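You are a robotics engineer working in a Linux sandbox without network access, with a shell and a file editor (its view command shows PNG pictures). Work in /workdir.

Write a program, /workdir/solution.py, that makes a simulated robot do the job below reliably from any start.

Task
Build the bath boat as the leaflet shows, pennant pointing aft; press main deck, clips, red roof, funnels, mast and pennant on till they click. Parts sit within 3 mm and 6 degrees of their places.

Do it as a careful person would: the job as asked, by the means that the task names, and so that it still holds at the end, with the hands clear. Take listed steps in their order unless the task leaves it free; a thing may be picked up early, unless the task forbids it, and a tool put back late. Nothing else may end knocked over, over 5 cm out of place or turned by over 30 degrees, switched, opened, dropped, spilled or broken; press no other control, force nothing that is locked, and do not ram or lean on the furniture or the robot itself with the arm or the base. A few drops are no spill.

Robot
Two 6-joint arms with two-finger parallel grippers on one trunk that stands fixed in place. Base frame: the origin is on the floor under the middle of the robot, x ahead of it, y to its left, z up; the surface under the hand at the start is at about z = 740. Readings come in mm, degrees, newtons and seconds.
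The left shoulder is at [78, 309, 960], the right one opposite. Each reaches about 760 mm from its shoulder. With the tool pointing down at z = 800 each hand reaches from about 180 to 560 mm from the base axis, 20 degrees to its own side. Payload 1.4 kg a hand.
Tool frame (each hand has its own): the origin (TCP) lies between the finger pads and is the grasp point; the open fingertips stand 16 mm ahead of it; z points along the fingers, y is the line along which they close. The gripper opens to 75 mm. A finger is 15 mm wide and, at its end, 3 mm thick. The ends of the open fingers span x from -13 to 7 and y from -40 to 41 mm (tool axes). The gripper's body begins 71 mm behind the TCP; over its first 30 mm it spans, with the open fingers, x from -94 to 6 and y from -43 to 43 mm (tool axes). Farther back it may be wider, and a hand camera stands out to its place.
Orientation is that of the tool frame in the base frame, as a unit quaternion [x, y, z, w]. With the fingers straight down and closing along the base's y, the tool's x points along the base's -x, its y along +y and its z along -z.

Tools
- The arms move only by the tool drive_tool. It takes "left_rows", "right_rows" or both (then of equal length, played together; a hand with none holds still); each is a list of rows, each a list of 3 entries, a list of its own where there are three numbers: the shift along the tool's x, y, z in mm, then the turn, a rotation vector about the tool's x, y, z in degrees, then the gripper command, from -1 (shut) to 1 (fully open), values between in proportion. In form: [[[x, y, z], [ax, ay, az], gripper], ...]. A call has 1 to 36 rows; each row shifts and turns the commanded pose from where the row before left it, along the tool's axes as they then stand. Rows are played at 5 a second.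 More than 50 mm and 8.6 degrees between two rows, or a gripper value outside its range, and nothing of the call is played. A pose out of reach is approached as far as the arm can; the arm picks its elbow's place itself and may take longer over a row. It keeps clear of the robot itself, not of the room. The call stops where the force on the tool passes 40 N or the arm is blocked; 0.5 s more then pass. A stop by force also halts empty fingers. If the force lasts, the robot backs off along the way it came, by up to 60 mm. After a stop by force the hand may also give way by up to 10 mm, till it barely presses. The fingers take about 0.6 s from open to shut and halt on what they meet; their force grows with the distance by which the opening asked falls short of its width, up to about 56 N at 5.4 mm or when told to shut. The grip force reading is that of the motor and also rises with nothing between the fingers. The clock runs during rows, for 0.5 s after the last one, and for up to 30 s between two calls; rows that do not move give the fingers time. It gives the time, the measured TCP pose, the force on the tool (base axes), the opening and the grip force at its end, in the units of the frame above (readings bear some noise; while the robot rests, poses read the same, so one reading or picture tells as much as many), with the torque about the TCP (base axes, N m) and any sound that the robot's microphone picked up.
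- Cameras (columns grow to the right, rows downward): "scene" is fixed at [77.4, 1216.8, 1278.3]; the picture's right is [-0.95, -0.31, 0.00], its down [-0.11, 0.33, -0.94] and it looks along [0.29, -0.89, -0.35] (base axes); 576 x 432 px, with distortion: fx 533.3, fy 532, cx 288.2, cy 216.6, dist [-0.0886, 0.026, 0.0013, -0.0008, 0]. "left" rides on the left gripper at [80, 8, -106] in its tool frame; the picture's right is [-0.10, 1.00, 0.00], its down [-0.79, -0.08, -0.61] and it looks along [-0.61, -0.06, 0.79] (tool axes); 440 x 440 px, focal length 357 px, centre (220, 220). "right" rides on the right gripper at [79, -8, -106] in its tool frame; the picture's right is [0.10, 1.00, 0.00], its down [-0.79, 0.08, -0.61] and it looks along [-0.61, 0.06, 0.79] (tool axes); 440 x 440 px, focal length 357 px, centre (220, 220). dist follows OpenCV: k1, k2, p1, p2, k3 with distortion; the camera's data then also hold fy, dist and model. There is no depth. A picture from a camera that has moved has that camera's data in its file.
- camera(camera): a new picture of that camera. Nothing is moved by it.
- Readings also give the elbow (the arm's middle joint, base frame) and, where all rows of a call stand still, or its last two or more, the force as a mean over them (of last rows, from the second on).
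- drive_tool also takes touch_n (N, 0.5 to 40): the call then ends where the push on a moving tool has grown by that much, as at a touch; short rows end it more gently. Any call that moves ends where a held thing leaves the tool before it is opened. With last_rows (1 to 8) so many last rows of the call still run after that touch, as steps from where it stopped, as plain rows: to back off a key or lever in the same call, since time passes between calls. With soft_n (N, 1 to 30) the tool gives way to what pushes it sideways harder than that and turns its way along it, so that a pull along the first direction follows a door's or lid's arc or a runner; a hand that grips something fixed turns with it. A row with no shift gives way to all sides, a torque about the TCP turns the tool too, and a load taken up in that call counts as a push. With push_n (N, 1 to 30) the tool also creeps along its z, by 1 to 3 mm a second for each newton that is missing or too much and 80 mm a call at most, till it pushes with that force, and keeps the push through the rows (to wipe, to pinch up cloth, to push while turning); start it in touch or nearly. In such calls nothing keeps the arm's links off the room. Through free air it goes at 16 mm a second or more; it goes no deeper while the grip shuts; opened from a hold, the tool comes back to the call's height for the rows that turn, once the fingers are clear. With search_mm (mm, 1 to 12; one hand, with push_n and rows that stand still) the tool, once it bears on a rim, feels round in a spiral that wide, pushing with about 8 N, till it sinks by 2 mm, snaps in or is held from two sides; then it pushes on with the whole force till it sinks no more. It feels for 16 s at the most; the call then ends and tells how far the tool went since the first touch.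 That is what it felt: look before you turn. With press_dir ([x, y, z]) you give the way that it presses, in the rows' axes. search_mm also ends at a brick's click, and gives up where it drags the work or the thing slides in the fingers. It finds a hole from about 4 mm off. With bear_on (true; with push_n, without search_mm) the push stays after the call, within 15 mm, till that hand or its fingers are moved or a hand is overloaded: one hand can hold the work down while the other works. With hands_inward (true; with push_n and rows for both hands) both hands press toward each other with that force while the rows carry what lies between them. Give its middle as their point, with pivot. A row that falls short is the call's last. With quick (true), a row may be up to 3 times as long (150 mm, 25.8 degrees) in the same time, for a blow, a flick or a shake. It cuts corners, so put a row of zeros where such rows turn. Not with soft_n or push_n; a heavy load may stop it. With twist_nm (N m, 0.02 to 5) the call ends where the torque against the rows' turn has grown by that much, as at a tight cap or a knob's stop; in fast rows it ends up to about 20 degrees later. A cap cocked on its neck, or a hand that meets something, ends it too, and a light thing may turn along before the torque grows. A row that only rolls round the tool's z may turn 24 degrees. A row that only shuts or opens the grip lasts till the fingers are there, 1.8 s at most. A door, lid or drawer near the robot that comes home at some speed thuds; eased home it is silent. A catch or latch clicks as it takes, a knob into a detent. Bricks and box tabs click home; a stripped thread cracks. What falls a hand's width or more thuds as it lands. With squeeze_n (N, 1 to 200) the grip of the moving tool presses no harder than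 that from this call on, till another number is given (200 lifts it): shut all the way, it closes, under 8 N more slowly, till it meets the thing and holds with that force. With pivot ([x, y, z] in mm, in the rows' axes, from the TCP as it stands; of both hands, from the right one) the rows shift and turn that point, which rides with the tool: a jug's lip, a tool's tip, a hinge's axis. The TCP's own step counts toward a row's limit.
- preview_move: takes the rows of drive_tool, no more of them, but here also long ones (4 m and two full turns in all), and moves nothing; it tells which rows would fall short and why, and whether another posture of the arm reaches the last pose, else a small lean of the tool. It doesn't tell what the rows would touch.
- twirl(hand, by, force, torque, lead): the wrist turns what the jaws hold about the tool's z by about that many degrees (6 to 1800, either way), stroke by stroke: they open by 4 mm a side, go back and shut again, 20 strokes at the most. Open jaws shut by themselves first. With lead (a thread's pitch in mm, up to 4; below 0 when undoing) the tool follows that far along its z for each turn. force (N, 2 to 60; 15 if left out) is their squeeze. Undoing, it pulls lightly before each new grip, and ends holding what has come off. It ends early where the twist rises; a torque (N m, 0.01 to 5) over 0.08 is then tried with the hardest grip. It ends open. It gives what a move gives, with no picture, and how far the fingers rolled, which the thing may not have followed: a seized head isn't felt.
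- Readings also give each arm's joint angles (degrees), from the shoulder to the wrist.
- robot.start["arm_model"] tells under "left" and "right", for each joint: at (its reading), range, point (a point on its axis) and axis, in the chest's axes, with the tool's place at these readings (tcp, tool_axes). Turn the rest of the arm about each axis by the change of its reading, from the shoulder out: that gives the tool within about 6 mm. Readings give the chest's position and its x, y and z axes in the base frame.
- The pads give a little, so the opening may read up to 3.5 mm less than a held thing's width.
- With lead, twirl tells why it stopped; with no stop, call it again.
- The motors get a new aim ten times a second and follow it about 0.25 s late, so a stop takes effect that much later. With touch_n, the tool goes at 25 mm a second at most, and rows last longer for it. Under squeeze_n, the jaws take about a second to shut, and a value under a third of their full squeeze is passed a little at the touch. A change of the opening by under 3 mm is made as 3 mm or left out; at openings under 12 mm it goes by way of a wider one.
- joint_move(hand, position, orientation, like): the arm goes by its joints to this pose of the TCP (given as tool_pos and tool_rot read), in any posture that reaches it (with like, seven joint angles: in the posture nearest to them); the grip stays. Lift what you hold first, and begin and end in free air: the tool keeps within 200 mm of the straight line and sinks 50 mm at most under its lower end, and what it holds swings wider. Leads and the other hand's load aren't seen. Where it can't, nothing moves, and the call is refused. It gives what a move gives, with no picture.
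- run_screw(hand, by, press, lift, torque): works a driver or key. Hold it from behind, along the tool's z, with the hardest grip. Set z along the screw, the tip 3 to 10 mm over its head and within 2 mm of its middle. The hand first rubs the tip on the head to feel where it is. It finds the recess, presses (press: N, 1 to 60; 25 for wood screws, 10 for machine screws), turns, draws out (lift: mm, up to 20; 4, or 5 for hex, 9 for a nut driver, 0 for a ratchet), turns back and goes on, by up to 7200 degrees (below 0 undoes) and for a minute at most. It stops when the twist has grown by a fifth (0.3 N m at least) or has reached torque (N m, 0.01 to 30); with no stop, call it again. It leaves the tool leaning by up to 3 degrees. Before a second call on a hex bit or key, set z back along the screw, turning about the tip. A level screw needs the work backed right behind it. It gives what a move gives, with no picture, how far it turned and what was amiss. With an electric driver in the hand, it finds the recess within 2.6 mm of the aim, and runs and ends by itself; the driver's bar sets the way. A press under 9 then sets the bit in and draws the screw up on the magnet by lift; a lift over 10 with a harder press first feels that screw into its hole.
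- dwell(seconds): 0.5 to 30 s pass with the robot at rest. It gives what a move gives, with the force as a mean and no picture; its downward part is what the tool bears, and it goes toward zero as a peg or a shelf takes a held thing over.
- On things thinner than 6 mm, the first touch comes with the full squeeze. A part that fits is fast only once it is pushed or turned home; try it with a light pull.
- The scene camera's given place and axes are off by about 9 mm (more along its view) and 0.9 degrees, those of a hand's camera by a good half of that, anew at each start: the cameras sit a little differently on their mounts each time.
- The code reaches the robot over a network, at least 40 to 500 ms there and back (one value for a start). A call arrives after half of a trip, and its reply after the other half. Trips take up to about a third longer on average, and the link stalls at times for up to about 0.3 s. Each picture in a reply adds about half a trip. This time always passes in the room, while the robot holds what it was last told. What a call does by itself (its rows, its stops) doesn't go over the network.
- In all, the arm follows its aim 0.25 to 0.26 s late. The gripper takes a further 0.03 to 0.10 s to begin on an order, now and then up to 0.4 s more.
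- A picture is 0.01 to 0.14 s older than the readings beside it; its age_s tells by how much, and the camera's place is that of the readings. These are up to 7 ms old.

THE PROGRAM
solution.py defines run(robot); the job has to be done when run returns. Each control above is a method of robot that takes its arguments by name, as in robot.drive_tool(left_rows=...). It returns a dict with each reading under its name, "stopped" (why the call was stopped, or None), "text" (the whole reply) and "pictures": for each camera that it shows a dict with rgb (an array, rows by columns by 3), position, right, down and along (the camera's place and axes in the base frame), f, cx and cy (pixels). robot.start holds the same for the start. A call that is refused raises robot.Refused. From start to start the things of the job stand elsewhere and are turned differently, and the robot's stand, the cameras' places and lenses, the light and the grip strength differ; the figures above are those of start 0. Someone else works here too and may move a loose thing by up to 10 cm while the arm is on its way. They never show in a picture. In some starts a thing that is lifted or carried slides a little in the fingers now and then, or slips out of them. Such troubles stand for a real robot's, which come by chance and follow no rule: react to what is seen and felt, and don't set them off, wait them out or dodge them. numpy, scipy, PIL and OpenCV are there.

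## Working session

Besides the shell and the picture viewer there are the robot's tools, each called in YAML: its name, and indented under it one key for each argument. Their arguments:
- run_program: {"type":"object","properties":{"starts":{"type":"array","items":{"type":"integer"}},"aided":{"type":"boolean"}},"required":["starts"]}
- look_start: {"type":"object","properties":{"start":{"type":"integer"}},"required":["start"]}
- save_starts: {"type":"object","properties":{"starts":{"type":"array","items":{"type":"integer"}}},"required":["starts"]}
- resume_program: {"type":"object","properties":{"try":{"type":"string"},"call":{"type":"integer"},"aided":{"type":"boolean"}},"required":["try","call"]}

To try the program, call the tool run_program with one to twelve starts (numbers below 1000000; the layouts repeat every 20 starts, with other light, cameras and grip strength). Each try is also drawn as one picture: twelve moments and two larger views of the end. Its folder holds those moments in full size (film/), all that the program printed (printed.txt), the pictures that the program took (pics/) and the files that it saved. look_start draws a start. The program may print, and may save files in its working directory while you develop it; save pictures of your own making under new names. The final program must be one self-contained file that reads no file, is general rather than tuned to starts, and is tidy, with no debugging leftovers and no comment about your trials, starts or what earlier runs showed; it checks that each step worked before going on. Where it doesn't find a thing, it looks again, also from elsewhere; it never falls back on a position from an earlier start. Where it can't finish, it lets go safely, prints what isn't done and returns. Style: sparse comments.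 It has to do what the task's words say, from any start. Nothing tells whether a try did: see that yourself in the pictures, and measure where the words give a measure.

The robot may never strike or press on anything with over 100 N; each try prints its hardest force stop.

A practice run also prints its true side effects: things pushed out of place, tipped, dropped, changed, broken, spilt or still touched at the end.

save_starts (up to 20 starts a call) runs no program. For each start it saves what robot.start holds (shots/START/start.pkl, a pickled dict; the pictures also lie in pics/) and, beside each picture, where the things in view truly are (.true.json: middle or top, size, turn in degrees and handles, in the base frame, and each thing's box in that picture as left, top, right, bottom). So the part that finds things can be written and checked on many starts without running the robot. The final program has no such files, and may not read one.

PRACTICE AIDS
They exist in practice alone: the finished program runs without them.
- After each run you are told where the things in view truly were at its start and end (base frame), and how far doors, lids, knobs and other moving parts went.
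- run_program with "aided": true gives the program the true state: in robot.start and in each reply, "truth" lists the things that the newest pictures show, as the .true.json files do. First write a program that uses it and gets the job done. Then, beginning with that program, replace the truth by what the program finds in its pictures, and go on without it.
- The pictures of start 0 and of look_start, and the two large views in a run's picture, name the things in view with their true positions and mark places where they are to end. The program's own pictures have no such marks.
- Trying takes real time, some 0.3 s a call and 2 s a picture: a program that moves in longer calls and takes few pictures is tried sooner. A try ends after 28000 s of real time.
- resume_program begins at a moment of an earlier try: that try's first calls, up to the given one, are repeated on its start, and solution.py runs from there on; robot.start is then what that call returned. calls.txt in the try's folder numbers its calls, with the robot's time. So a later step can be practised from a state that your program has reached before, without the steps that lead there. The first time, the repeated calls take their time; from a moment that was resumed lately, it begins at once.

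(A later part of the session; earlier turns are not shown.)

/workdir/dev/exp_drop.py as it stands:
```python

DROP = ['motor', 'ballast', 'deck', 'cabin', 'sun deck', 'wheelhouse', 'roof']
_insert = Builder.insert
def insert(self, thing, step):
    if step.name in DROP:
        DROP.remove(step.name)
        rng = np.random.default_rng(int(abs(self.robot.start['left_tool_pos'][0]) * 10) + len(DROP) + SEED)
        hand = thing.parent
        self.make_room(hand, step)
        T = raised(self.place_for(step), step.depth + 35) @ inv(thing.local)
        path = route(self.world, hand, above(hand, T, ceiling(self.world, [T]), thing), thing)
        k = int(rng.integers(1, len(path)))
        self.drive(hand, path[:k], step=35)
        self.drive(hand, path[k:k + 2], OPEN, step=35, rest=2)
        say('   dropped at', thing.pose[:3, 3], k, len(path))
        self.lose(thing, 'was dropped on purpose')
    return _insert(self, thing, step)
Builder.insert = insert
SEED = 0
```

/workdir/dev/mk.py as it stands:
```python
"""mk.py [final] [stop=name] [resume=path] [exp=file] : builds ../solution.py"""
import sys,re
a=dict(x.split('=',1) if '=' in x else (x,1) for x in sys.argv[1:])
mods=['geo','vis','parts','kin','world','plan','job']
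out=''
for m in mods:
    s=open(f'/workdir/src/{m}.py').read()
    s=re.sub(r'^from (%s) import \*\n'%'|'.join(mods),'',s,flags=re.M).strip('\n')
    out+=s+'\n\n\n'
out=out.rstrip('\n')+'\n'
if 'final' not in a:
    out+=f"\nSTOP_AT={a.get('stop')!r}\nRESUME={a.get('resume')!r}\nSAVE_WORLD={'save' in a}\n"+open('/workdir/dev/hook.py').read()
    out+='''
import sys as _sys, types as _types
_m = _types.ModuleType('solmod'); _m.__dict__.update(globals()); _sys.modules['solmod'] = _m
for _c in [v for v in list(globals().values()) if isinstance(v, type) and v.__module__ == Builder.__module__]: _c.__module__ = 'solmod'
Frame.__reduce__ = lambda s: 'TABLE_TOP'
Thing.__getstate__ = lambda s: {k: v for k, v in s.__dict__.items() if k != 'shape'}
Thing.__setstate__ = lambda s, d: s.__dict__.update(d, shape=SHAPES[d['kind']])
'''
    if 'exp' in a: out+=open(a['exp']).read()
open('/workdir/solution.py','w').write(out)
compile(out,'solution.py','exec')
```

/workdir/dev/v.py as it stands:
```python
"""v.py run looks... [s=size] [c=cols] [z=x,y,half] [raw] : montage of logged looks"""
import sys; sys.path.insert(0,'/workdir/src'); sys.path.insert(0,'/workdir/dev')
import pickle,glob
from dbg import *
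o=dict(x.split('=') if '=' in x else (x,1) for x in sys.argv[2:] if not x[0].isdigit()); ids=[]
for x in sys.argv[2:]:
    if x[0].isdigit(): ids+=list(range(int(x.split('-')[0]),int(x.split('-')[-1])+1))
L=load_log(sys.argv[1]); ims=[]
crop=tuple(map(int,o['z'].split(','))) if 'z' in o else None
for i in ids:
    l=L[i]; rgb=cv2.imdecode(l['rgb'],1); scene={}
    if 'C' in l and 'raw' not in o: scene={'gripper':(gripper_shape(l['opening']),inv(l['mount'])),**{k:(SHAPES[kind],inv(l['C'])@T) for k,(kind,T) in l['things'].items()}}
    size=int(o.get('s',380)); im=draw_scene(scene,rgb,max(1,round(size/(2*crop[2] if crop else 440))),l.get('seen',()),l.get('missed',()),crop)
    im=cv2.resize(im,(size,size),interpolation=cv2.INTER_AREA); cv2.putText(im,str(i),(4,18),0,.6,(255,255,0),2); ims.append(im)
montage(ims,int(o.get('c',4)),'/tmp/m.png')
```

```bash
cd /workdir; export OMP_NUM_THREADS=1 OPENBLAS_NUM_THREADS=1; sed -n 563,632p runs/041_start2/debug.txt | cut -c1-170; python3 dev/v.py 041_start2 152,154,155,161,169,170 s=1 c=3 raw
```

```text
===== roof call 508 t 712.2
   grasp roof 11 right yaw 0 pitch 30 -> 29 spin 0 at [ 0.   0.   3.5] cost 7.9 thing [ 644.  -340.8  744. ] -89.8 down [-0.  0. -1.] 0.1s
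 509  r d[ 275.  -374.9  -14.6] e[-0.5 -2.  -0.1] F[-4  0  0] o74.8    
 510 LOOK#150 r roof:85 MISS[]      0.2s
 511  r d[ -2.9   1.9 -62.4] e[ 0.3 -0.5  1.2] F[ 0  0  1] o56.8    
 512 LOOK#151 r roof:91 MISS[]      0.2s
 513  r d[ -1.3   0.5 -23.8] e[-0.1 -0.3 -0.7] F[-5  0  1] o56.8    
 514  r d[ -0.7   0.7 -21.1] e[-1.4  0.6  1.9] F[ 0  0  1] o56.8    
 515 LOOK#152 r roof:92 MISS[]      0.2s
 516  r d[-0.4  0.2 -4.1] e[-0.4  0.2 -1. ] F[-7  0  1] o56.8    
 517  r d[ 0.6 -0.2  0.1] e F[ 2  0  3] o41.5    
 518  r d[-0.1  0.7 25. ] e[ 0.3  0.4 -4.1] F[ 4  0 -2] o41.5    
 519 LOOK#153 r roof:88 MISS[]      0.2s
 520  r d[-130.7  267.2   88.7] e[-0.4  0.6 -1.1] F[ 5  3  1] o41.5    
 521  r d[-38.8  37.2   1.7] e[ 0.7 -0.5  0.6] F[ 4  3  0] o75.1    {'heard': 'thud'}
   dropped at [473.3 -35.7 858.4] 12 19
!!!!! 521 Trouble: the roof was dropped on purpose
===== roof call 521 t 734.1
 522  r d[-26.6 -23.6   8.3] e[-0.5  0.7  2. ] F[ 0  0  0] o75.1    
 523 LOOK#154 r hull:97 deck:56 sun:48 wheel:80 crown:87 funne:89 roof:88 MISS[]   FOUND['roof 11'] MOVED['roof 11[ 62.9 -27.2   6.3]']  1.2s
 524  r d[ 67.3 -22.6  -8.2] e[ 0.6 -0.   0.7] F[-5 -3 -1] o75.1    
 525 LOOK#155 r funne:88 roof:90 MISS[]   FOUND['roof 11']   0.7s
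   grasp roof 11 right yaw 62 pitch 16 -> 15 spin 0 at [-0.  -0.3  7. ] cost 46.4 thing [536.4 -62.4 750.6] -66.1 down [-0.  0.  1.] goal [ 300. -300.  752.] [-0. -0.  1.
 526  r d[ 27.6  17.4 -15.5] e[-0.2 -0.5 -2.8] F[ 1  0  0] o75.1    
 527  r d[  0.5   0.4 -53.5] e[ 0.2  0.8  3.3] F[-1  0  1] o56.0    
 528 LOOK#156 r roof:74 MISS[]      0.2s
 529  r d[  0.2  -0.5 -23.1] e[-0.2  0.3 -0.8] F[ 0  0  1] o56.0    
 530  r d[  0.5   0.6 -24.5] e[ 0.5  0.9 -0. ] F[ 0  0  1] o56.0    
 531 LOOK#157 r roof:66 MISS[]      0.3s
 532  r d[ 0.2  0.1 -1.4] e F[-3 -1  1] o41.5    
 533  r d[-0.5 -1.2 28.2] e[-0.6 -1.2 -2.2] F[ 2  1 -2] o41.5    
 534 LOOK#158 r roof:63 MISS[]      0.3s
 535  r d[-231.7 -237.6   77.2] e[ 1.9 -1.  -1.5] F[ 2  0  0] o41.5    
 536 LOOK#159 r roof:73 hull:80 deck:85 orang:74 green:75 MISS[] slip[-0.4  0.1  0.5 -0.3  2.4 -0.2]     0.6s
 537  r d[ -3.3   1.  -94.5] e[ 0.1  0.6  1.9] F[ 3  1 -1] o41.5    
 538 LOOK#160 r roof:69 green:68 MISS[]      0.3s
 539  r d[ 1.8  0.3 -3. ] e[ 0.   0.3  0.7] F[-2  1  2] o41.5    
 540  r d[ 1.4 -0.2 -7.5] e[ 0.7  0.1  2.8] F[-1  1 19] o41.5 T   
 541  r d[-0.   0.1  0.2] e F[ 0  0  1] o56.5 T   
 542  r d[  1.4   0.2  44.1] e[ 1.4  0.2 -0.9] F[ 0  0 -2] o56.5    
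 543  r d[  0.9   0.7  60.6] e[ 0.9  0.7  1.4] F[ 1  0 -2] o56.5    
 544  r d[-38.8   0.1  11. ] e[-0.6 -0.4 -0.1] F[ 2  0  1] o74.5    
 545 LOOK#161 r blue:75 orang:77 mast:76 penna:90 crown:94 roof:87 funne:48 MISS[]   FOUND['roof 11', 'funnel 17']   0.8s
   grasp roof 11 right yaw -90 pitch -35 -> 55 spin 0 at [ 0.   0.6  6.8] cost 31.1 thing [ 301.4 -300.8  753.2] -73.4 down [ 0.  0.  1.] goal [ 492.    44.3  761.1] [ 0.
 546  r d[ 34.3  -8.5 -54.9] e[-1.  -0.4 -0.8] F[-2  2  1] o74.5    
 547  r d[  1.4   1.  -17.4] e[-0.4  0.3  0.4] F[-1  0  2] o56.5    
 548 LOOK#162 r roof:72 blue:71 orang:61 MISS[]      0.3s
 549  r d[ -2.4   0.7 -19.4] e[ 0.1 -0.  -0.3] F[ 0  1  2] o56.5    
 550  r d[ -0.5   0.  -24.4] e[-0.6  0.2  0.4] F[-2  1  2] o56.5    
 551 LOOK#163 r roof:86 MISS[]      0.2s
 552  r d[-1.9  1.  -1.4] e[-1.   0.5 -0.1] F[ 0  1  0] o56.5    
 553  r d[ 0.2 -0.5 -0.1] e F[ 0  0  1] o41.5    
 554  r d[-0.4  0.3 28.2] e[ 0.   0.2 -1.6] F[ 1  0 -4] o41.5    
 555 LOOK#164 r roof:88 blue:89 MISS[]      0.2s
 556  r d[ 191.2  348.5   97.2] e[-1.5  0.7  0.2] F[-3 -1  0] o41.5    
 557 LOOK#165 r roof:89 hull:83 deck:63 sun:61 cabin:83 wheel:89 wheel:78 life:57 clip:84 clip:73 MISS[]      0.6s
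 558  r d[   5.2    2.4 -103. ] e[ 1.2  1.4  0.1] F[-2 -1  1] o41.5    
 559 LOOK#166 r roof:90 hull:92 cabin:97 sun:77 wheel:76 wheel:90 life:73 MISS[]      0.5s
 560  r d[-0.7  1.1 -4.5] e[ 0.6  0.9 -1.1] F[ 5  1 -1] o41.5    
 561  r d[-1.8 -1.4 -2.4] e[-1.  -0.7 -2. ] F[ 7  2 -2] o41.5    
 562  r d[ 1.8  1.  -3.9] e[ 1.1  0.6  2.3] F[-4 -2  1] o41.5 T   
 563  r d[ 0.   0.1  0.3] e F[ 0  0  0] o56.5 T   
 564  r d[-0.   0.2 44.2] e[ 0. -0. -1.] F[ 2  1 -1] o56.5    
 565  r d[-0.2  0.1 72.4] e[-0.2  0.1  0.9] F[ 0  0  0] o56.5    
 566  r d[-193.4 -414.    42.8] e[ 1.7 -0.   0.3] F[-3  0 -2] o74.5    
 567  l d[ 162.5 -308.7  -36.9] e[-1.9  2.1  2.2] F[-3  1  0] o74.8    
 568 LOOK#167 l hull:92 deck:54 sun:77 wheel:89 crown:94 crown:94 roof:90 MISS[]   FOUND['roof 11']   0.9s
   grasp roof 11 left yaw -71 pitch 51 -> -30 spin 0 at [ 2.6 -0.   2.9] cost 8.8 thing [ 491.2   43.2  761.8] 108.7 down [ 1. -0.  0.] goal [ 299.6  391.   743.7] [ 0.2 
 569  l d[ 24.2  -8.3 -21.6] e[ 1.5 -1.2 -1.9] F[ 3 -1  0] o74.8    
 570  l d[ -0.5  -0.6 -56.8] e[ 1.1 -1.4  1.6] F[-1  0  1] o56.8    Traceback (most recent call last):
  File "/workdir/dev/v.py", line 7, in <module>
    if x[0].isdigit(): ids+=list(range(int(x.split('-')[0]),int(x.split('-')[-1])+1))
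                                       ~~~^^^^^^^^^^^^^^^^^
ValueError: invalid literal for int() with base 10: '152,154,155,161,169,170'
```

View /tmp/m.png

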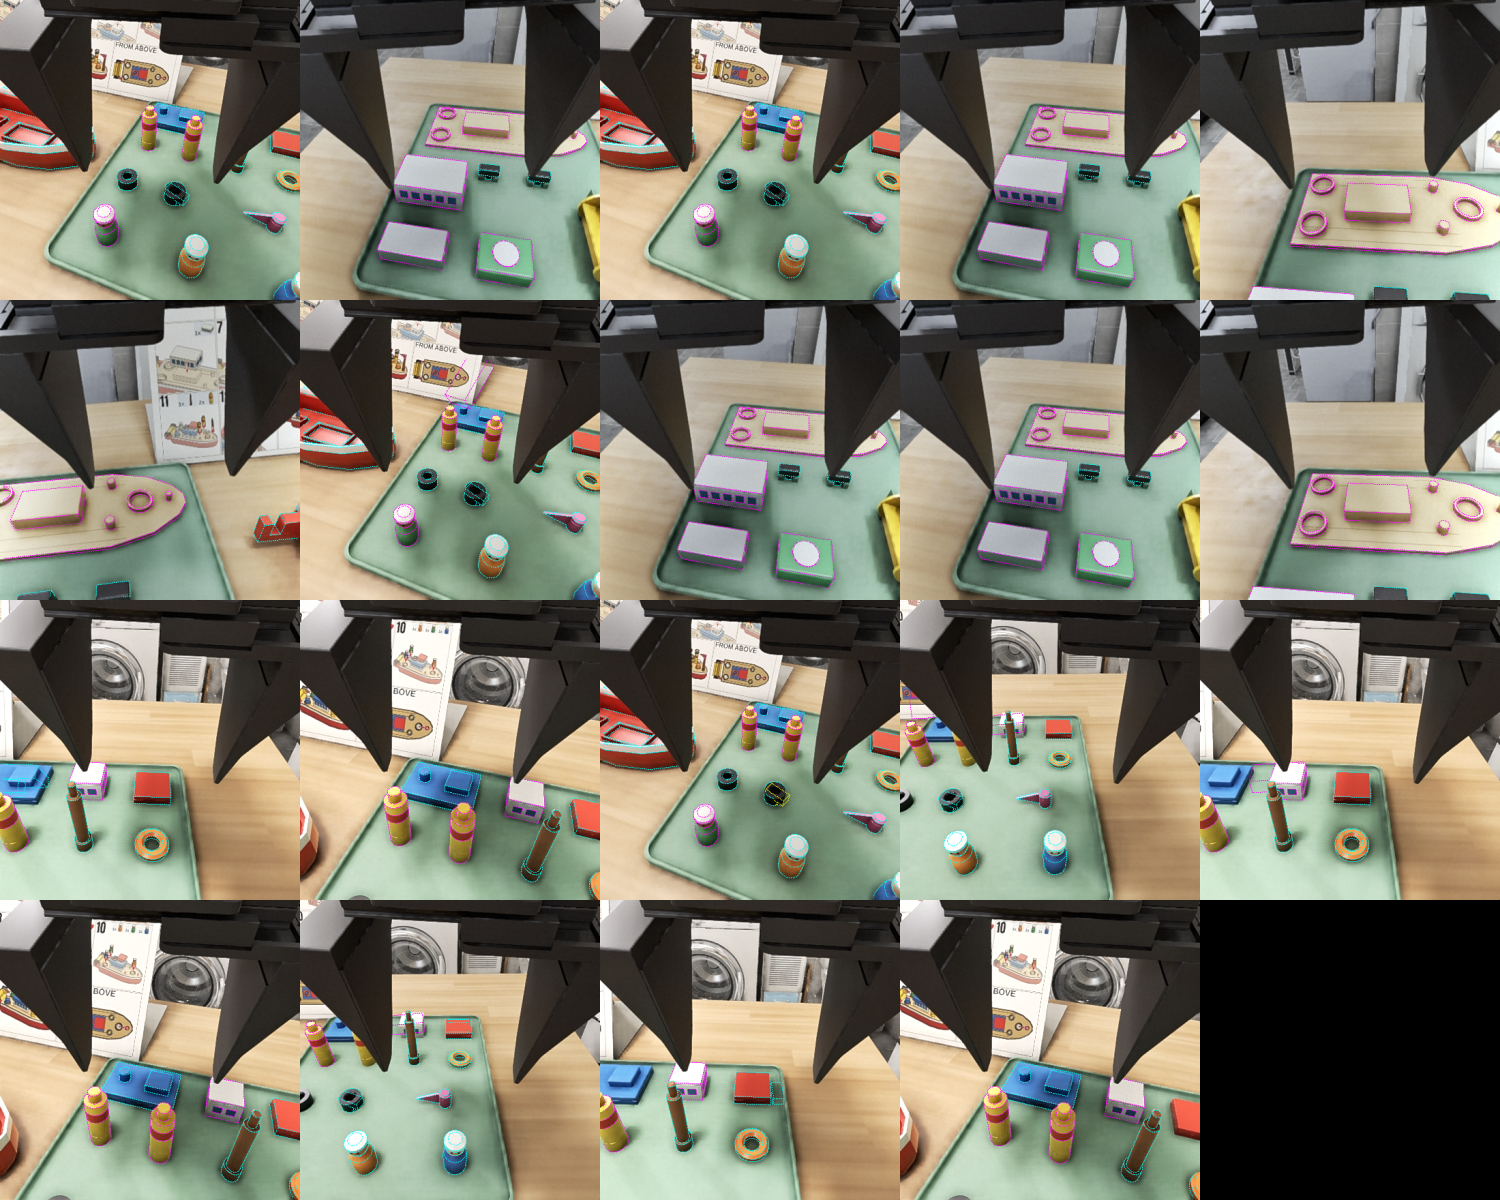

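```bash
cd /workdir; export OMP_NUM_THREADS=1 OPENBLAS_NUM_THREADS=1; python3 dev/v.py 041_start2 154 155 161 169 170 179 s=1 c=3 raw
```

```text
(no output)
```

View /tmp/m.png

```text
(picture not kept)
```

```bash
cd /workdir; export OMP_NUM_THREADS=1 OPENBLAS_NUM_THREADS=1; cat dev/v.py; python3 dev/v.py 041_start2 154 155 161 169 170 179 s=440 c=3 raw
```

```text
"""v.py run looks... [s=size] [c=cols] [z=x,y,half] [raw] : montage of logged looks"""
import sys; sys.path.insert(0,'/workdir/src'); sys.path.insert(0,'/workdir/dev')
import pickle,glob
from dbg import *
o=dict(x.split('=') if '=' in x else (x,1) for x in sys.argv[2:] if not x[0].isdigit()); ids=[]
for x in sys.argv[2:]:
    if x[0].isdigit(): ids+=list(range(int(x.split('-')[0]),int(x.split('-')[-1])+1))
L=load_log(sys.argv[1]); ims=[]
crop=tuple(map(int,o['z'].split(','))) if 'z' in o else None
for i in ids:
    l=L[i]; rgb=cv2.imdecode(l['rgb'],1); scene={}
    if 'C' in l and 'raw' not in o: scene={'gripper':(gripper_shape(l['opening']),inv(l['mount'])),**{k:(SHAPES[kind],inv(l['C'])@T) for k,(kind,T) in l['things'].items()}}
    size=int(o.get('s',380)); im=draw_scene(scene,rgb,max(1,round(size/(2*crop[2] if crop else 440))),l.get('seen',()),l.get('missed',()),crop)
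    im=cv2.resize(im,(size,size),interpolation=cv2.INTER_AREA); cv2.putText(im,str(i),(4,18),0,.6,(255,255,0),2); ims.append(im)
montage(ims,int(o.get('c',4)),'/tmp/m.png')
```

View /tmp/m.png

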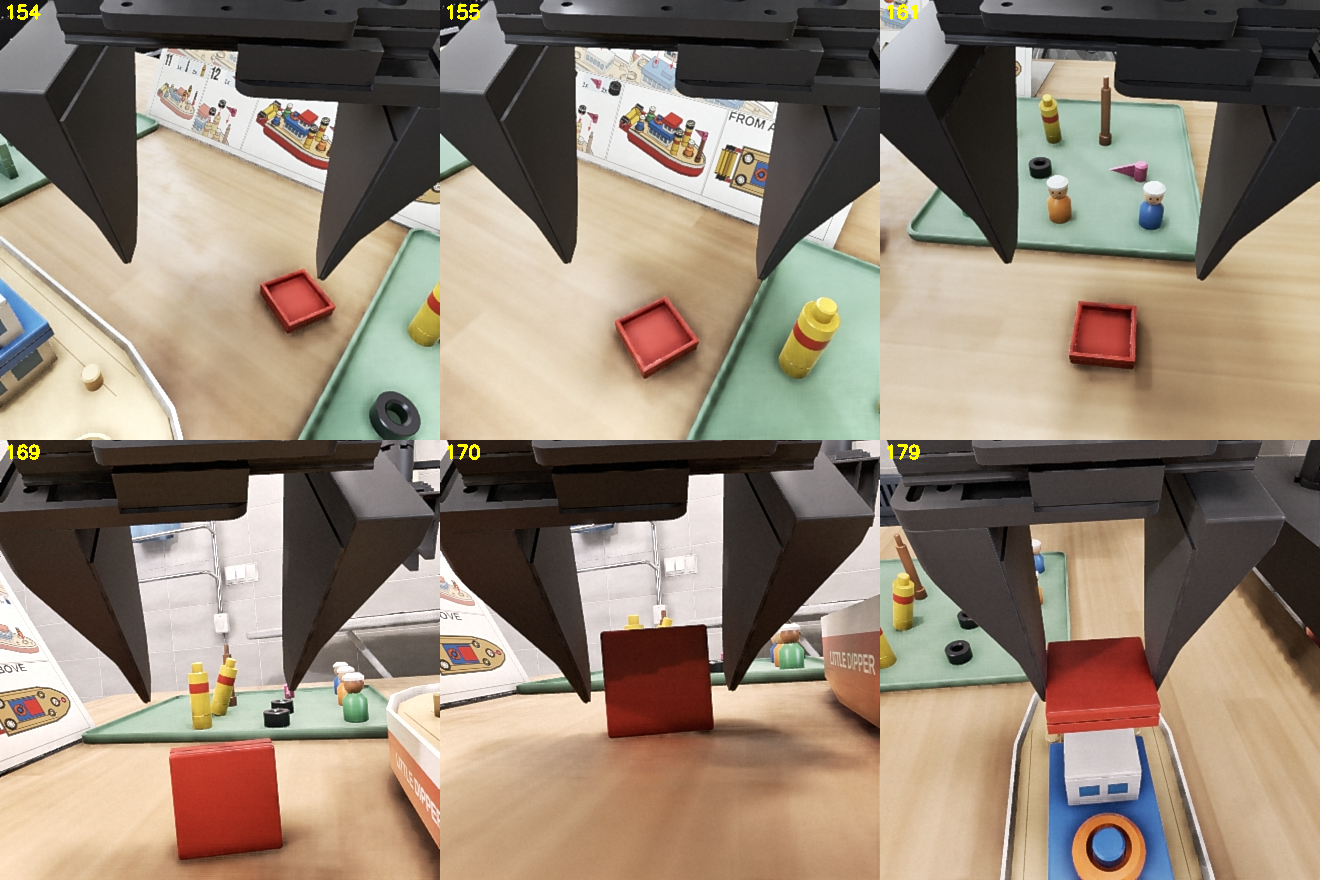

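```bash
cd /workdir; export OMP_NUM_THREADS=1 OPENBLAS_NUM_THREADS=1; sed -n '/===== wheelhouse/,/===== roof/p' runs/041_start2/debug.txt | cut -c1-200 | head -40; python3 dev/v.py 041_start2 130 133 134 135 136 137 s=300 c=6 raw
```

```text
===== wheelhouse call 442 t 610.7
   grasp wheelhouse 10 right yaw 0 pitch 30 -> 29 spin 0 at [  0.   0.  12.] cost 5.9 thing [ 643.1 -265.7  744. ] -89.6 down [-0. -0. -1.] 0.1s
 443  r d[ 277.3 -340.4   -8.6] e[ 0.2 -0.9  2.6] F[-7 -1  0] o75.1    
 444 LOOK#129 r wheel:98 roof:93 MISS[]      0.2s
 445  r d[ -5.1   0.7 -50. ] e[-1.7  1.4 -1.1] F[ 0  0  1] o49.9    
 446 LOOK#130 r roof:90 mast:74 wheel:89 funne:69 MISS[]      0.2s
 447  r d[  1.    0.1 -20.6] e[-0.1 -0.3 -0.7] F[-5  0  1] o49.9    
 448  r d[  1.   -0.4 -23.7] e[ 0.6 -0.2 -0. ] F[ 0  0  1] o49.9    
 449 LOOK#131 r mast:73 wheel:82 roof:88 MISS[]      0.3s
 450  r d[-3.  -0.4 -3.7] e[-1.8 -0.1 -2.6] F[ 3 -1 -1] o49.9    
 451  r d[ 2.1 -0.   3.2] e[ 1.1 -0.1  1.6] F[ 8  0 -2] o49.9    
 452  r d[ 0.3  0.2  0.9] e F[-3  0  1] o34.8    
 453  r d[-1.   1.2 26.8] e[-0.8  1.2 -2.9] F[ 3  0 -1] o34.8    
 454 LOOK#132 r wheel:89 mast:78 roof:93 funne:57 MISS[] slip[-1.   0.1 -0.5  0.2 -0.1  0.2]     0.2s
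 455  r d[-26.3  55.   69.9] e[-1.9 -2.6 -0.3] F[ 6  1  0] o34.8    
 456  r d[-26.7  55.3   1.2] e[ 0.8  0.2  0.6] F[ 2  1  0] o74.8    {'heard': 'thud'}
   dropped at [ 589.5 -153.9  842.6] 4 17
!!!!! 456 Trouble: the wheelhouse was dropped on purpose
===== wheelhouse call 456 t 632.9
 457  r d[-42.8 -15.9   9.3] e[ 0.2  0.6 -0.3] F[-3 -1 -1] o74.8    
 459 LOOK#134+ r mast:75 funne:80 wheel:84 MISS['funnel 17']   FOUND['wheelhouse 10'] MOVED['wheelhouse 10[ 20.2 -80.8  17.4]']  1.2s
 460  r d[ 30.4 -79.5 -14.3] e[ 1.9 -0.1  0.9] F[-6 -1 -1] o74.8    
 461 LOOK#135 r funne:81 roof:93 mast:74 wheel:81 MISS['funnel 17']   FOUND['wheelhouse 10']   1.0s
   grasp wheelhouse 10 right yaw 29 pitch 20 -> -40 spin 0 at [ 3.8 -0.  12.1] cost 15.9 thing [ 609.5 -235.1  762.3] -151.4 down [ 1. -0.  0.] goal [ 300.  -293.2  748.9] [ 0.5 -0.  -0.9] 3.5s
 462  r d[21.1  5.6 -3.6] e[-1.2  0.2  0.2] F[ 0  0  0] o74.8    
 463  r d[  1.   -0.9 -44.7] e[-0.6 -0.1 -0.8] F[ 1  0  1] o49.6    
 464 LOOK#136 r mast:75 wheel:94 funne:80 roof:95 MISS[]      0.3s
 465  r d[  1.5  -1.7 -19.6] e[ 1.   0.8  0.8] F[ 0  0  1] o49.6    
 466  r d[ -0.7   0.6 -24. ] e[ 0.2  0.6  1.4] F[ 0  0  2] o49.6    
 467 LOOK#137 r mast:74 wheel:91 funne:58 roof:69 MISS[]      0.3s
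 468  r d[-0.1  0.1 -2.4] e[ 0.5  0.1 -0.6] F[ 0  0  1] o49.6    
 469  r d[-0.  -0.4 -1. ] e F[ 2  0  1] o34.5    
 470  r d[-0.9  0.1 27.9] e[-0.6 -0.2 -1.8] F[-1  0 -1] o34.5    
 471 LOOK#138 r wheel:84 mast:71 funne:73 roof:88 MISS[]      0.4s
 472  r d[-291.7  -46.6   73.8] e[ 1.9  2.9 -0.3] F[ 1  0  1] o34.5    
 473 LOOK#139 r wheel:97 blue:67 orang:67 MISS[]      0.3s
 474  r d[ -4.7  -4.9 -95.4] e[-1.9 -2.5  1.4] F[ 0  0  1] o34.5    
 475 LOOK#140 r wheel:91 MISS[]      0.2s
 476  r d[ 2.8  2.2 -4.6] e[ 0.6 -0.4 -0.6] F[-1 -1  0] o34.5    
 477  r d[ 0.9  1.2 -1.2] e[ 0.7  0.1 -0.4] F[-1 -2  2] o34.5    
```

View /tmp/m.png

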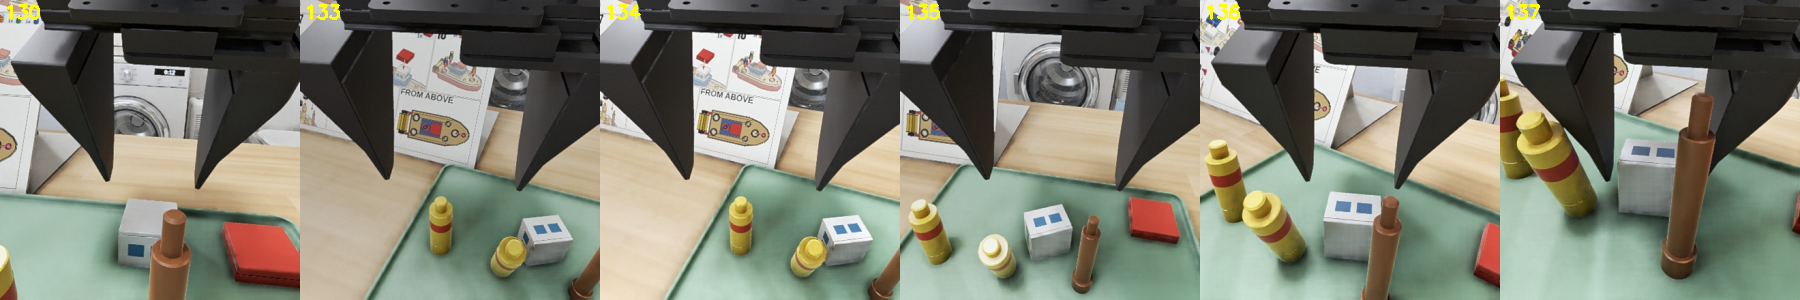

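```bash
cd /workdir; python3 dev/mk.py exp=dev/exp_drop.py stop='orange sailor'
```

```text
(no output)
```

run_program:
  starts: [0,3,4,5]

```text
start 0: the program ran to its end; ended at 1001 s after 450 calls; force stops 0; side effects: none; picture: runs/042_start0/film.png
truly, at the start (base frame, mm): boat hull middle [522.0, 53.0, 762.0], turned -91.0 degrees; ballast weight middle [423.0, 450.0, 755.0], turned -90.0 degrees; clockwork motor middle [423.0, 365.0, 757.0], turned -90.0 degrees; paddle wheel middle [450.0, 272.0, 775.0], turned -90.0 degrees; saloon cabin middle [500.0, 450.0, 760.0], turned -90.0 degrees; sun deck middle [645.0, -170.0, 757.0], turned -90.0 degrees; wheelhouse middle [645.0, -265.0, 758.0], turned -90.0 degrees; life ring middle [570.0, -340.0, 749.0], turned -90.0 degrees; funnel crown middle [495.0, -150.0, 752.0], turned -90.0 degrees; funnel crown middle [495.0, -210.0, 752.0], turned -90.0 degrees; blue sailor middle [423.0, -330.0, 767.0], turned -90.0 degrees; green sailor middle [423.0, -160.0, 767.0], turned -90.0 degrees; orange sailor middle [423.0, -245.0, 767.0], turned -90.0 degrees; boat deck middle [627.0, 363.0, 755.0], turned -90.0 degrees; axle clip middle [530.0, 385.0, 756.0], turned -90.0 degrees; axle clip middle [530.0, 325.0, 756.0], turned -90.0 degrees
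truly, at the end (base frame, mm): boat hull middle [357.0, 48.0, 762.0], turned -89.0 degrees; paddle wheel middle [355.0, 175.0, 770.0], turned -89.0 degrees; saloon cabin middle [357.0, 59.0, 794.0], turned -89.0 degrees; sun deck middle [619.0, -118.0, 763.0], turned -95.0 degrees; wheelhouse middle [645.0, -265.0, 758.0], turned -90.0 degrees; life ring middle [570.0, -340.0, 749.0], turned -90.0 degrees; funnel crown middle [495.0, -150.0, 752.0], turned -90.0 degrees; blue sailor middle [423.0, -330.0, 767.0], turned -90.0 degrees; green sailor middle [423.0, -160.0, 767.0], turned -90.0 degrees; orange sailor middle [423.0, -245.0, 767.0], turned -90.0 degrees; boat deck middle [358.0, 27.0, 785.0], turned -89.0 degrees; axle clip middle [315.0, 175.0, 784.0], turned -89.0 degrees; axle clip middle [395.0, 176.0, 784.0], turned -89.0 degrees; wheelhouse roof middle [645.0, -340.0, 751.0], turned -90.0 degrees; funnel middle [570.0, -150.0, 778.0], turned -90.0 degrees; funnel middle [570.0, -210.0, 778.0], turned -90.0 degrees
55 Trouble: the motor was dropped on purpose
129 Trouble: the ballast was dropped on purpose
131 moved ['ballast 2[  31.7  123.1   50.7]']
139 moved ['ballast 2[-26.8   6.3  -2.7]']
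184 Trouble: the deck was dropped on purpose
342 Trouble: the cabin was dropped on purpose
344 moved ['cabin 7[ 40.7 -40.1  32.7]']
375 moved ['cabin 7[-0.3 -8.3 -2. ]']
423 Trouble: the sun deck was dropped on purpose
425 moved ['sun deck 8[ 33.2 -25.1   1.2]']
429 Trouble: there is no way to grip the sun deck
433 Trouble: there is no way to grip the sun deck
437 Trouble: there is no way to grip the sun deck
441 Trouble: there is no way to grip the sun deck
445 Trouble: there is no way to grip the sun deck
449 Trouble: there is no way to grip the sun deck
450 Not fitted: sun deck, life ring, wheelhouse, roof, orange sailor, green sailor, blue sailor, mast, port funnel, starboard funnel, pennan
named 8 calls 450 looks 144 real 1277 cpu 501

start 3: the program ran to its end; ended at 1373 s after 469 calls; force stops 0; side effects: none; picture: runs/042_start3/film.png
truly, at the start (base frame, mm): boat hull middle [534.0, 57.0, 762.0], turned -90.0 degrees; ballast weight middle [423.0, 450.0, 755.0], turned -90.0 degrees; clockwork motor middle [423.0, 365.0, 757.0], turned -90.0 degrees; paddle wheel middle [450.0, 272.0, 775.0], turned -90.0 degrees; saloon cabin middle [500.0, 450.0, 760.0], turned -90.0 degrees; sun deck middle [645.0, -170.0, 757.0], turned -90.0 degrees; wheelhouse middle [645.0, -265.0, 758.0], turned -90.0 degrees; life ring middle [570.0, -340.0, 749.0], turned -90.0 degrees; funnel crown middle [495.0, -150.0, 752.0], turned -90.0 degrees; funnel crown middle [495.0, -210.0, 752.0], turned -90.0 degrees; blue sailor middle [423.0, -330.0, 767.0], turned -90.0 degrees; green sailor middle [423.0, -160.0, 767.0], turned -90.0 degrees; orange sailor middle [423.0, -245.0, 767.0], turned -90.0 degrees; boat deck middle [627.0, 363.0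, 755.0], turned -90.0 degrees; axle clip middle [530.0, 385.0, 756.0], turned -90.0 degrees; axle clip middle [530.0, 325.0, 756.0], turned -90.0 degrees
truly, at the end (base frame, mm): boat hull middle [363.0, 38.0, 762.0], turned -89.0 degrees; ballast weight middle [484.0, 307.0, 777.0], turned -104.0 degrees; clockwork motor middle [363.0, 91.0, 757.0], turned 90.0 degrees; paddle wheel middle [451.0, 272.0, 775.0], turned -90.0 degrees; saloon cabin middle [500.0, 450.0, 760.0], turned -90.0 degrees; sun deck middle [645.0, -170.0, 757.0], turned -90.0 degrees; wheelhouse middle [645.0, -265.0, 758.0], turned -90.0 degrees; life ring middle [570.0, -340.0, 749.0], turned -90.0 degrees; funnel crown middle [495.0, -150.0, 752.0], turned -90.0 degrees; funnel crown middle [495.0, -210.0, 752.0], turned -90.0 degrees; blue sailor middle [423.0, -330.0, 767.0], turned -90.0 degrees; green sailor middle [423.0, -160.0, 767.0], turned -90.0 degrees; orange sailor middle [423.0, -245.0, 767.0], turned -90.0 degrees; boat deck middle [627.0, 363.0, 755.0], turned -90.0 degrees; axle clip middle [530.0, 385.0, 756.0], turned -90.0 degrees; axle clip middle [530.0, 325.0, 756.0], turned -90.0 degrees
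55 Trouble: the motor was dropped on purpose
57 moved ['motor 1[ 11.7  10.   20.3]']
73 slip motor [-0.6  0.  -2.3  0.4 -4.4  0.3]
80 moved ['motor 1[  8.2   0.2 -11.6]']
93 moved ['motor 1[-7.5 21.5 -1.3]']
93 Trouble: the motor is not where it was
105 moved ['motor 1[-7.7 22.4 -0.5]']
105 Trouble: the motor is not where it was
117 Trouble: the motor is not where it was
130 slip motor [ 0.7 -0.2  1.6 -1.3  4.9  0.1]
132 slip motor [ 2.6 -0.1 -1.8 -0.4 -0.1 -0.2]
141 moved ['motor 1[-3.1  0.3 22.5]']
160 moved ['ballast 2[157.  112.4  -0.5]']
162 slip motor [-1.9  0.  -1.4 -0.2 -6.3  0. ]
186 moved ['motor 1[-0.2 25.2  0.9]']
188 Trouble: the fingers missed the motor
211 moved ['ballast 2[ -1.7 -18.6   0.2]']
213 slip motor [-0.5  0.   3.1  0.2  3.4 -0.1]
251 Trouble: there is no way to grip the ballast
277 moved ['ballast 2[ 13.1   0.    5.9]']
289 Trouble: the ballast is not where it was
318 moved ['ballast 2[-4.   3.6 -6.1]']
named 2 calls 469 looks 194 real 1624 cpu 752

start 4: the program ran to its end; ended at 213 s after 151 calls; force stops 0; side effects: bb motor is still touched; picture: runs/042_start4/film.png
truly, at the start (base frame, mm): boat hull middle [525.0, 50.0, 762.0], turned -91.0 degrees; ballast weight middle [423.0, 450.0, 755.0], turned -90.0 degrees; clockwork motor middle [423.0, 365.0, 757.0], turned -90.0 degrees; paddle wheel middle [450.0, 272.0, 775.0], turned -90.0 degrees; saloon cabin middle [500.0, 450.0, 760.0], turned -90.0 degrees; sun deck middle [645.0, -170.0, 757.0], turned -90.0 degrees; wheelhouse middle [645.0, -265.0, 758.0], turned -90.0 degrees; life ring middle [570.0, -340.0, 749.0], turned -90.0 degrees; funnel crown middle [495.0, -150.0, 752.0], turned -90.0 degrees; funnel crown middle [495.0, -210.0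, 752.0], turned -90.0 degrees; blue sailor middle [423.0, -330.0, 767.0], turned -90.0 degrees; green sailor middle [423.0, -160.0, 767.0], turned -90.0 degrees; orange sailor middle [423.0, -245.0, 767.0], turned -90.0 degrees; boat deck middle [627.0, 363.0, 755.0], turned -90.0 degrees; axle clip middle [530.0, 385.0, 756.0], turned -90.0 degrees; axle clip middle [530.0, 325.0, 756.0], turned -90.0 degrees
truly, at the end (base frame, mm): boat hull middle [349.0, 46.0, 762.0], turned -90.0 degrees; ballast weight middle [423.0, 450.0, 755.0], turned -90.0 degrees; clockwork motor middle [296.0, 386.0, 793.0], turned -160.0 degrees; paddle wheel middle [450.0, 273.0, 775.0], turned -90.0 degrees; saloon cabin middle [500.0, 450.0, 760.0], turned -90.0 degrees; sun deck middle [645.0, -170.0, 757.0], turned -90.0 degrees; wheelhouse middle [645.0, -265.0, 758.0], turned -90.0 degrees; life ring middle [570.0, -340.0, 749.0], turned -90.0 degrees; funnel crown middle [495.0, -150.0, 752.0], turned -90.0 degrees; funnel crown middle [495.0, -210.0, 752.0], turned -90.0 degrees; blue sailor middle [423.0, -330.0, 767.0], turned -90.0 degrees; green sailor middle [423.0, -160.0, 767.0], turned -90.0 degrees; orange sailor middle [423.0, -245.0, 767.0], turned -90.0 degrees; axle clip middle [530.0, 325.0, 756.0], turned -90.0 degrees; wheelhouse roof middle [645.0, -340.0, 751.0], turned -90.0 degrees; funnel middle [570.0, -150.0, 778.0], turned -90.0 degrees
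56 Trouble: the motor was dropped on purpose
58 moved ['motor 1[  18.6  104.9   22.6]']
71 slip motor [ -2.7  -0.1  -2.   -0.3 -13.5  -0.5]
77 Trouble: the left hand is held up
84 Trouble: the left hand is held up
90 Trouble: the left hand is held up
96 Trouble: the left hand is held up
103 Trouble: the left hand is held up
109 Trouble: the left hand is held up
115 Trouble: the left hand is held up
121 Trouble: the left hand is held up
127 Trouble: the left hand is held up
133 Trouble: the left hand is held up
139 Trouble: the left hand is held up
145 Trouble: the left hand is held up
151 Trouble: the left hand is held up
151 Not fitted: motor, ballast, deck, wheel, port clip, starboard clip, cabin, sun deck, life ring, wheelhouse, roof, orange sailor, green s
named 1 calls 151 looks 52 real 244 cpu 38

start 5: the program ran to its end; ended at 1948 s after 339 calls; force stops 0; side effects: none; picture: runs/042_start5/film.png
truly, at the start (base frame, mm): boat hull middle [515.0, 51.0, 762.0], turned -92.0 degrees; ballast weight middle [423.0, 450.0, 755.0], turned -90.0 degrees; clockwork motor middle [423.0, 365.0, 757.0], turned -90.0 degrees; paddle wheel middle [450.0, 272.0, 775.0], turned -90.0 degrees; saloon cabin middle [500.0, 450.0, 760.0], turned -90.0 degrees; sun deck middle [645.0, -170.0, 757.0], turned -90.0 degrees; wheelhouse middle [645.0, -265.0, 758.0], turned -90.0 degrees; life ring middle [570.0, -340.0, 749.0], turned -90.0 degrees; funnel crown middle [495.0, -150.0, 752.0], turned -90.0 degrees; funnel crown middle [495.0, -210.0, 752.0], turned -90.0 degrees; blue sailor middle [423.0, -330.0, 767.0], turned -90.0 degrees; green sailor middle [423.0, -160.0, 767.0], turned -90.0 degrees; orange sailor middle [423.0, -245.0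, 767.0], turned -90.0 degrees; boat deck middle [627.0, 363.0, 755.0], turned -90.0 degrees; axle clip middle [530.0, 385.0, 756.0], turned -90.0 degrees; axle clip middle [530.0, 325.0, 756.0], turned -90.0 degrees
truly, at the end (base frame, mm): boat hull middle [359.0, 48.0, 762.0], turned -90.0 degrees; ballast weight middle [360.0, 14.0, 755.0], turned -90.0 degrees; clockwork motor middle [360.0, 102.0, 757.0], turned -90.0 degrees; paddle wheel middle [448.0, 273.0, 775.0], turned 90.0 degrees; saloon cabin middle [500.0, 450.0, 760.0], turned -90.0 degrees; sun deck middle [645.0, -170.0, 757.0], turned -90.0 degrees; wheelhouse middle [645.0, -265.0, 758.0], turned -90.0 degrees; life ring middle [570.0, -340.0, 749.0], turned -90.0 degrees; funnel crown middle [495.0, -150.0, 752.0], turned -90.0 degrees; funnel crown middle [495.0, -210.0, 752.0], turned -90.0 degrees; blue sailor middle [423.0, -330.0, 767.0], turned -90.0 degrees; green sailor middle [423.0, -160.0, 767.0], turned -90.0 degrees; orange sailor middle [423.0, -245.0, 767.0], turned -90.0 degrees; boat deck middle [547.0, 180.0, 758.0], turned -90.0 degrees; axle clip middle [530.0, 385.0, 756.0], turned -90.0 degrees; axle clip middle [530.0, 325.0, 756.0], turned -90.0 degrees
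58 Trouble: the motor was dropped on purpose
60 moved ['motor 1[-1.2 53.9 -0.1]']
70 slip motor [-0.9 -0.1  0.3  0.4  3.4 -0.3]
97 Trouble: the ballast was dropped on purpose
99 moved ['ballast 2[14.1  2.7 -0.1]']
103 Trouble: the ballast is not where it was
107 Trouble: the ballast is not where it was
111 Trouble: the ballast is not where it was
115 Trouble: the ballast is not where it was
156 Trouble: the deck was dropped on purpose
181 moved ['deck 3[ 18.9   2.4   3.6]']
183 moved ['deck 3[  7.8 -34.9 -23.7]']
188 moved ['deck 3[-24.1 -45.4   5.1]']
191 moved ['deck 3[-119.8  -21.7   41.4]']
194 Trouble: there is no way to grip the deck
196 moved ['deck 3[146.5  84.8 -33.6]']
198 moved ['deck 3[ -6.6  23.7 -15.3]']
220 Trouble: there is no way to grip the deck
245 Trouble: there is no way to grip the deck
247 moved ['deck 3[-42.3  65.7  22.3]']
251 moved ['deck 3[ -0.2 -45.1  -0.7]']
256 moved ['deck 3[ 49.8  46.2 -24.5]']
named 3 calls 339 looks 153 real 2642 cpu 1568
```

```bash
cd /workdir; export OMP_NUM_THREADS=1 OPENBLAS_NUM_THREADS=1; sed -n '/deck was dropped/,$p' runs/042_start5/debug.txt | grep -E "LOOK|grasp|!!!" | cut -c1-190 | head -34
```

```text
!!!!! 156 Trouble: the deck was dropped on purpose
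 158 LOOK#55 l hull:99 sun:95 MISS['deck 3']      16.6s
 160 LOOK#56 l wheel:88 clip:88 MISS[]      15.5s
 162 LOOK#57 l hull:78 sun:94 mast:94 crown:93 MISS[]      22.0s
 164 LOOK#58 l sun:95 MISS[]      14.3s
 166 LOOK#59 l hull:75 motor:75 balla:81 wheel:90 crown:93 MISS[]      19.3s
 168 LOOK#60 l hull:91 sun:94 funne:97 MISS[]      18.6s
 170 LOOK#61 l funne:92 funne:94 MISS[]      20.0s
 172 LOOK#62 l sun:86 deck:52 MISS[]   FOUND['deck 3']   16.0s
 174 LOOK#63 l sun:93 funne:91 wheel:94 MISS[]      17.9s
 176 LOOK#64 l  MISS[]      27.8s
 178 LOOK#65 l sun:93 crown:95 crown:95 deck:78 MISS[]   FOUND['deck 3']   32.6s
 181 LOOK#66 r deck:43 sun:86 roof:86 funne:77 wheel:94 funne:74 mast:86 MISS[]   FOUND['deck 3'] MOVED['deck 3[ 18.9   2.4   3.6]']  25.7s
 183 LOOK#67 r deck:63 sun:90 wheel:94 roof:84 funne:75 funne:77 mast:77 MISS[]    MOVED['deck 3[  7.8 -34.9 -23.7]']  34.1s
 186 LOOK#69+ r wheel:75 roof:95 mast:82 sun:90 MISS['deck 3']      20.4s
 188 LOOK#70 r sun:86 wheel:78 roof:90 deck:64 MISS[]   FOUND['deck 3'] MOVED['deck 3[-24.1 -45.4   5.1]']  15.7s
 191 LOOK#72+ r sun:85 funne:78 funne:81 roof:88 wheel:93 life:79 mast:80 deck:75 MISS[]    MOVED['deck 3[-119.8  -21.7   41.4]']  36.0s
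   grasp NONE deck 3 [ 547.8 -357.3  841.6] [-0.5 -0.9 -0.1]
 194 LOOK#74+ r wheel:83 roof:94 mast:74 life:81 sun:66 MISS['deck 3']      19.6s
!!!!! 194 Trouble: there is no way to grip the deck
 196 LOOK#75 r sun:88 funne:78 mast:85 wheel:75 crown:87 roof:96 penna:77 life:83 deck:53 MISS[]   FOUND['deck 3'] MOVED['deck 3[146.5  84.8 -33.6]']  31.4s
 198 LOOK#76 r deck:72 sun:87 funne:78 funne:78 roof:95 wheel:78 crown:85 penna:76 life:78 mast:84 crown:97 MISS[]    MOVED['deck 3[ -6.6  23.7 -15.3]']  33.3s
 200 LOOK#77 r deck:56 roof:80 life:76 MISS[]      18.7s
 202 LOOK#78 r deck:41 mast:73 wheel:80 roof:93 life:82 sun:98 MISS[]      18.6s
 205 LOOK#80+ r funne:80 mast:90 sun:90 blue:66 orang:68 penna:71 roof:93 life:82 crown:96 MISS['deck 3']      18.5s
 207 LOOK#81 r deck:46 mast:84 wheel:78 sun:89 penna:70 roof:94 life:79 funne:76 MISS[]   FOUND['deck 3']   30.0s
 209 LOOK#82 r sun:92 wheel:97 deck:67 MISS[]   FOUND['deck 3']   15.4s
 211 LOOK#83 r wheel:88 sun:90 roof:93 deck:61 MISS[]   FOUND['deck 3']   15.6s
 213 LOOK#84 r  MISS[]      12.1s
 215 LOOK#85 r roof:86 wheel:84 MISS[]      14.1s
 217 LOOK#86 r deck:62 MISS[]   FOUND['deck 3']   14.1s
   grasp NONE deck 3 [ 611.9 -346.9  837.5] [-0.1 -0.3  0.9]
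 220 LOOK#88+ r sun:99 mast:79 funne:71 MISS['deck 3']      18.1s
!!!!! 220 Trouble: there is no way to grip the deck
```

```bash
cd /workdir; export OMP_NUM_THREADS=1 OPENBLAS_NUM_THREADS=1; python3 dev/v.py 042_start5 55-66 s=330 c=6
```

```text
(no output)
```

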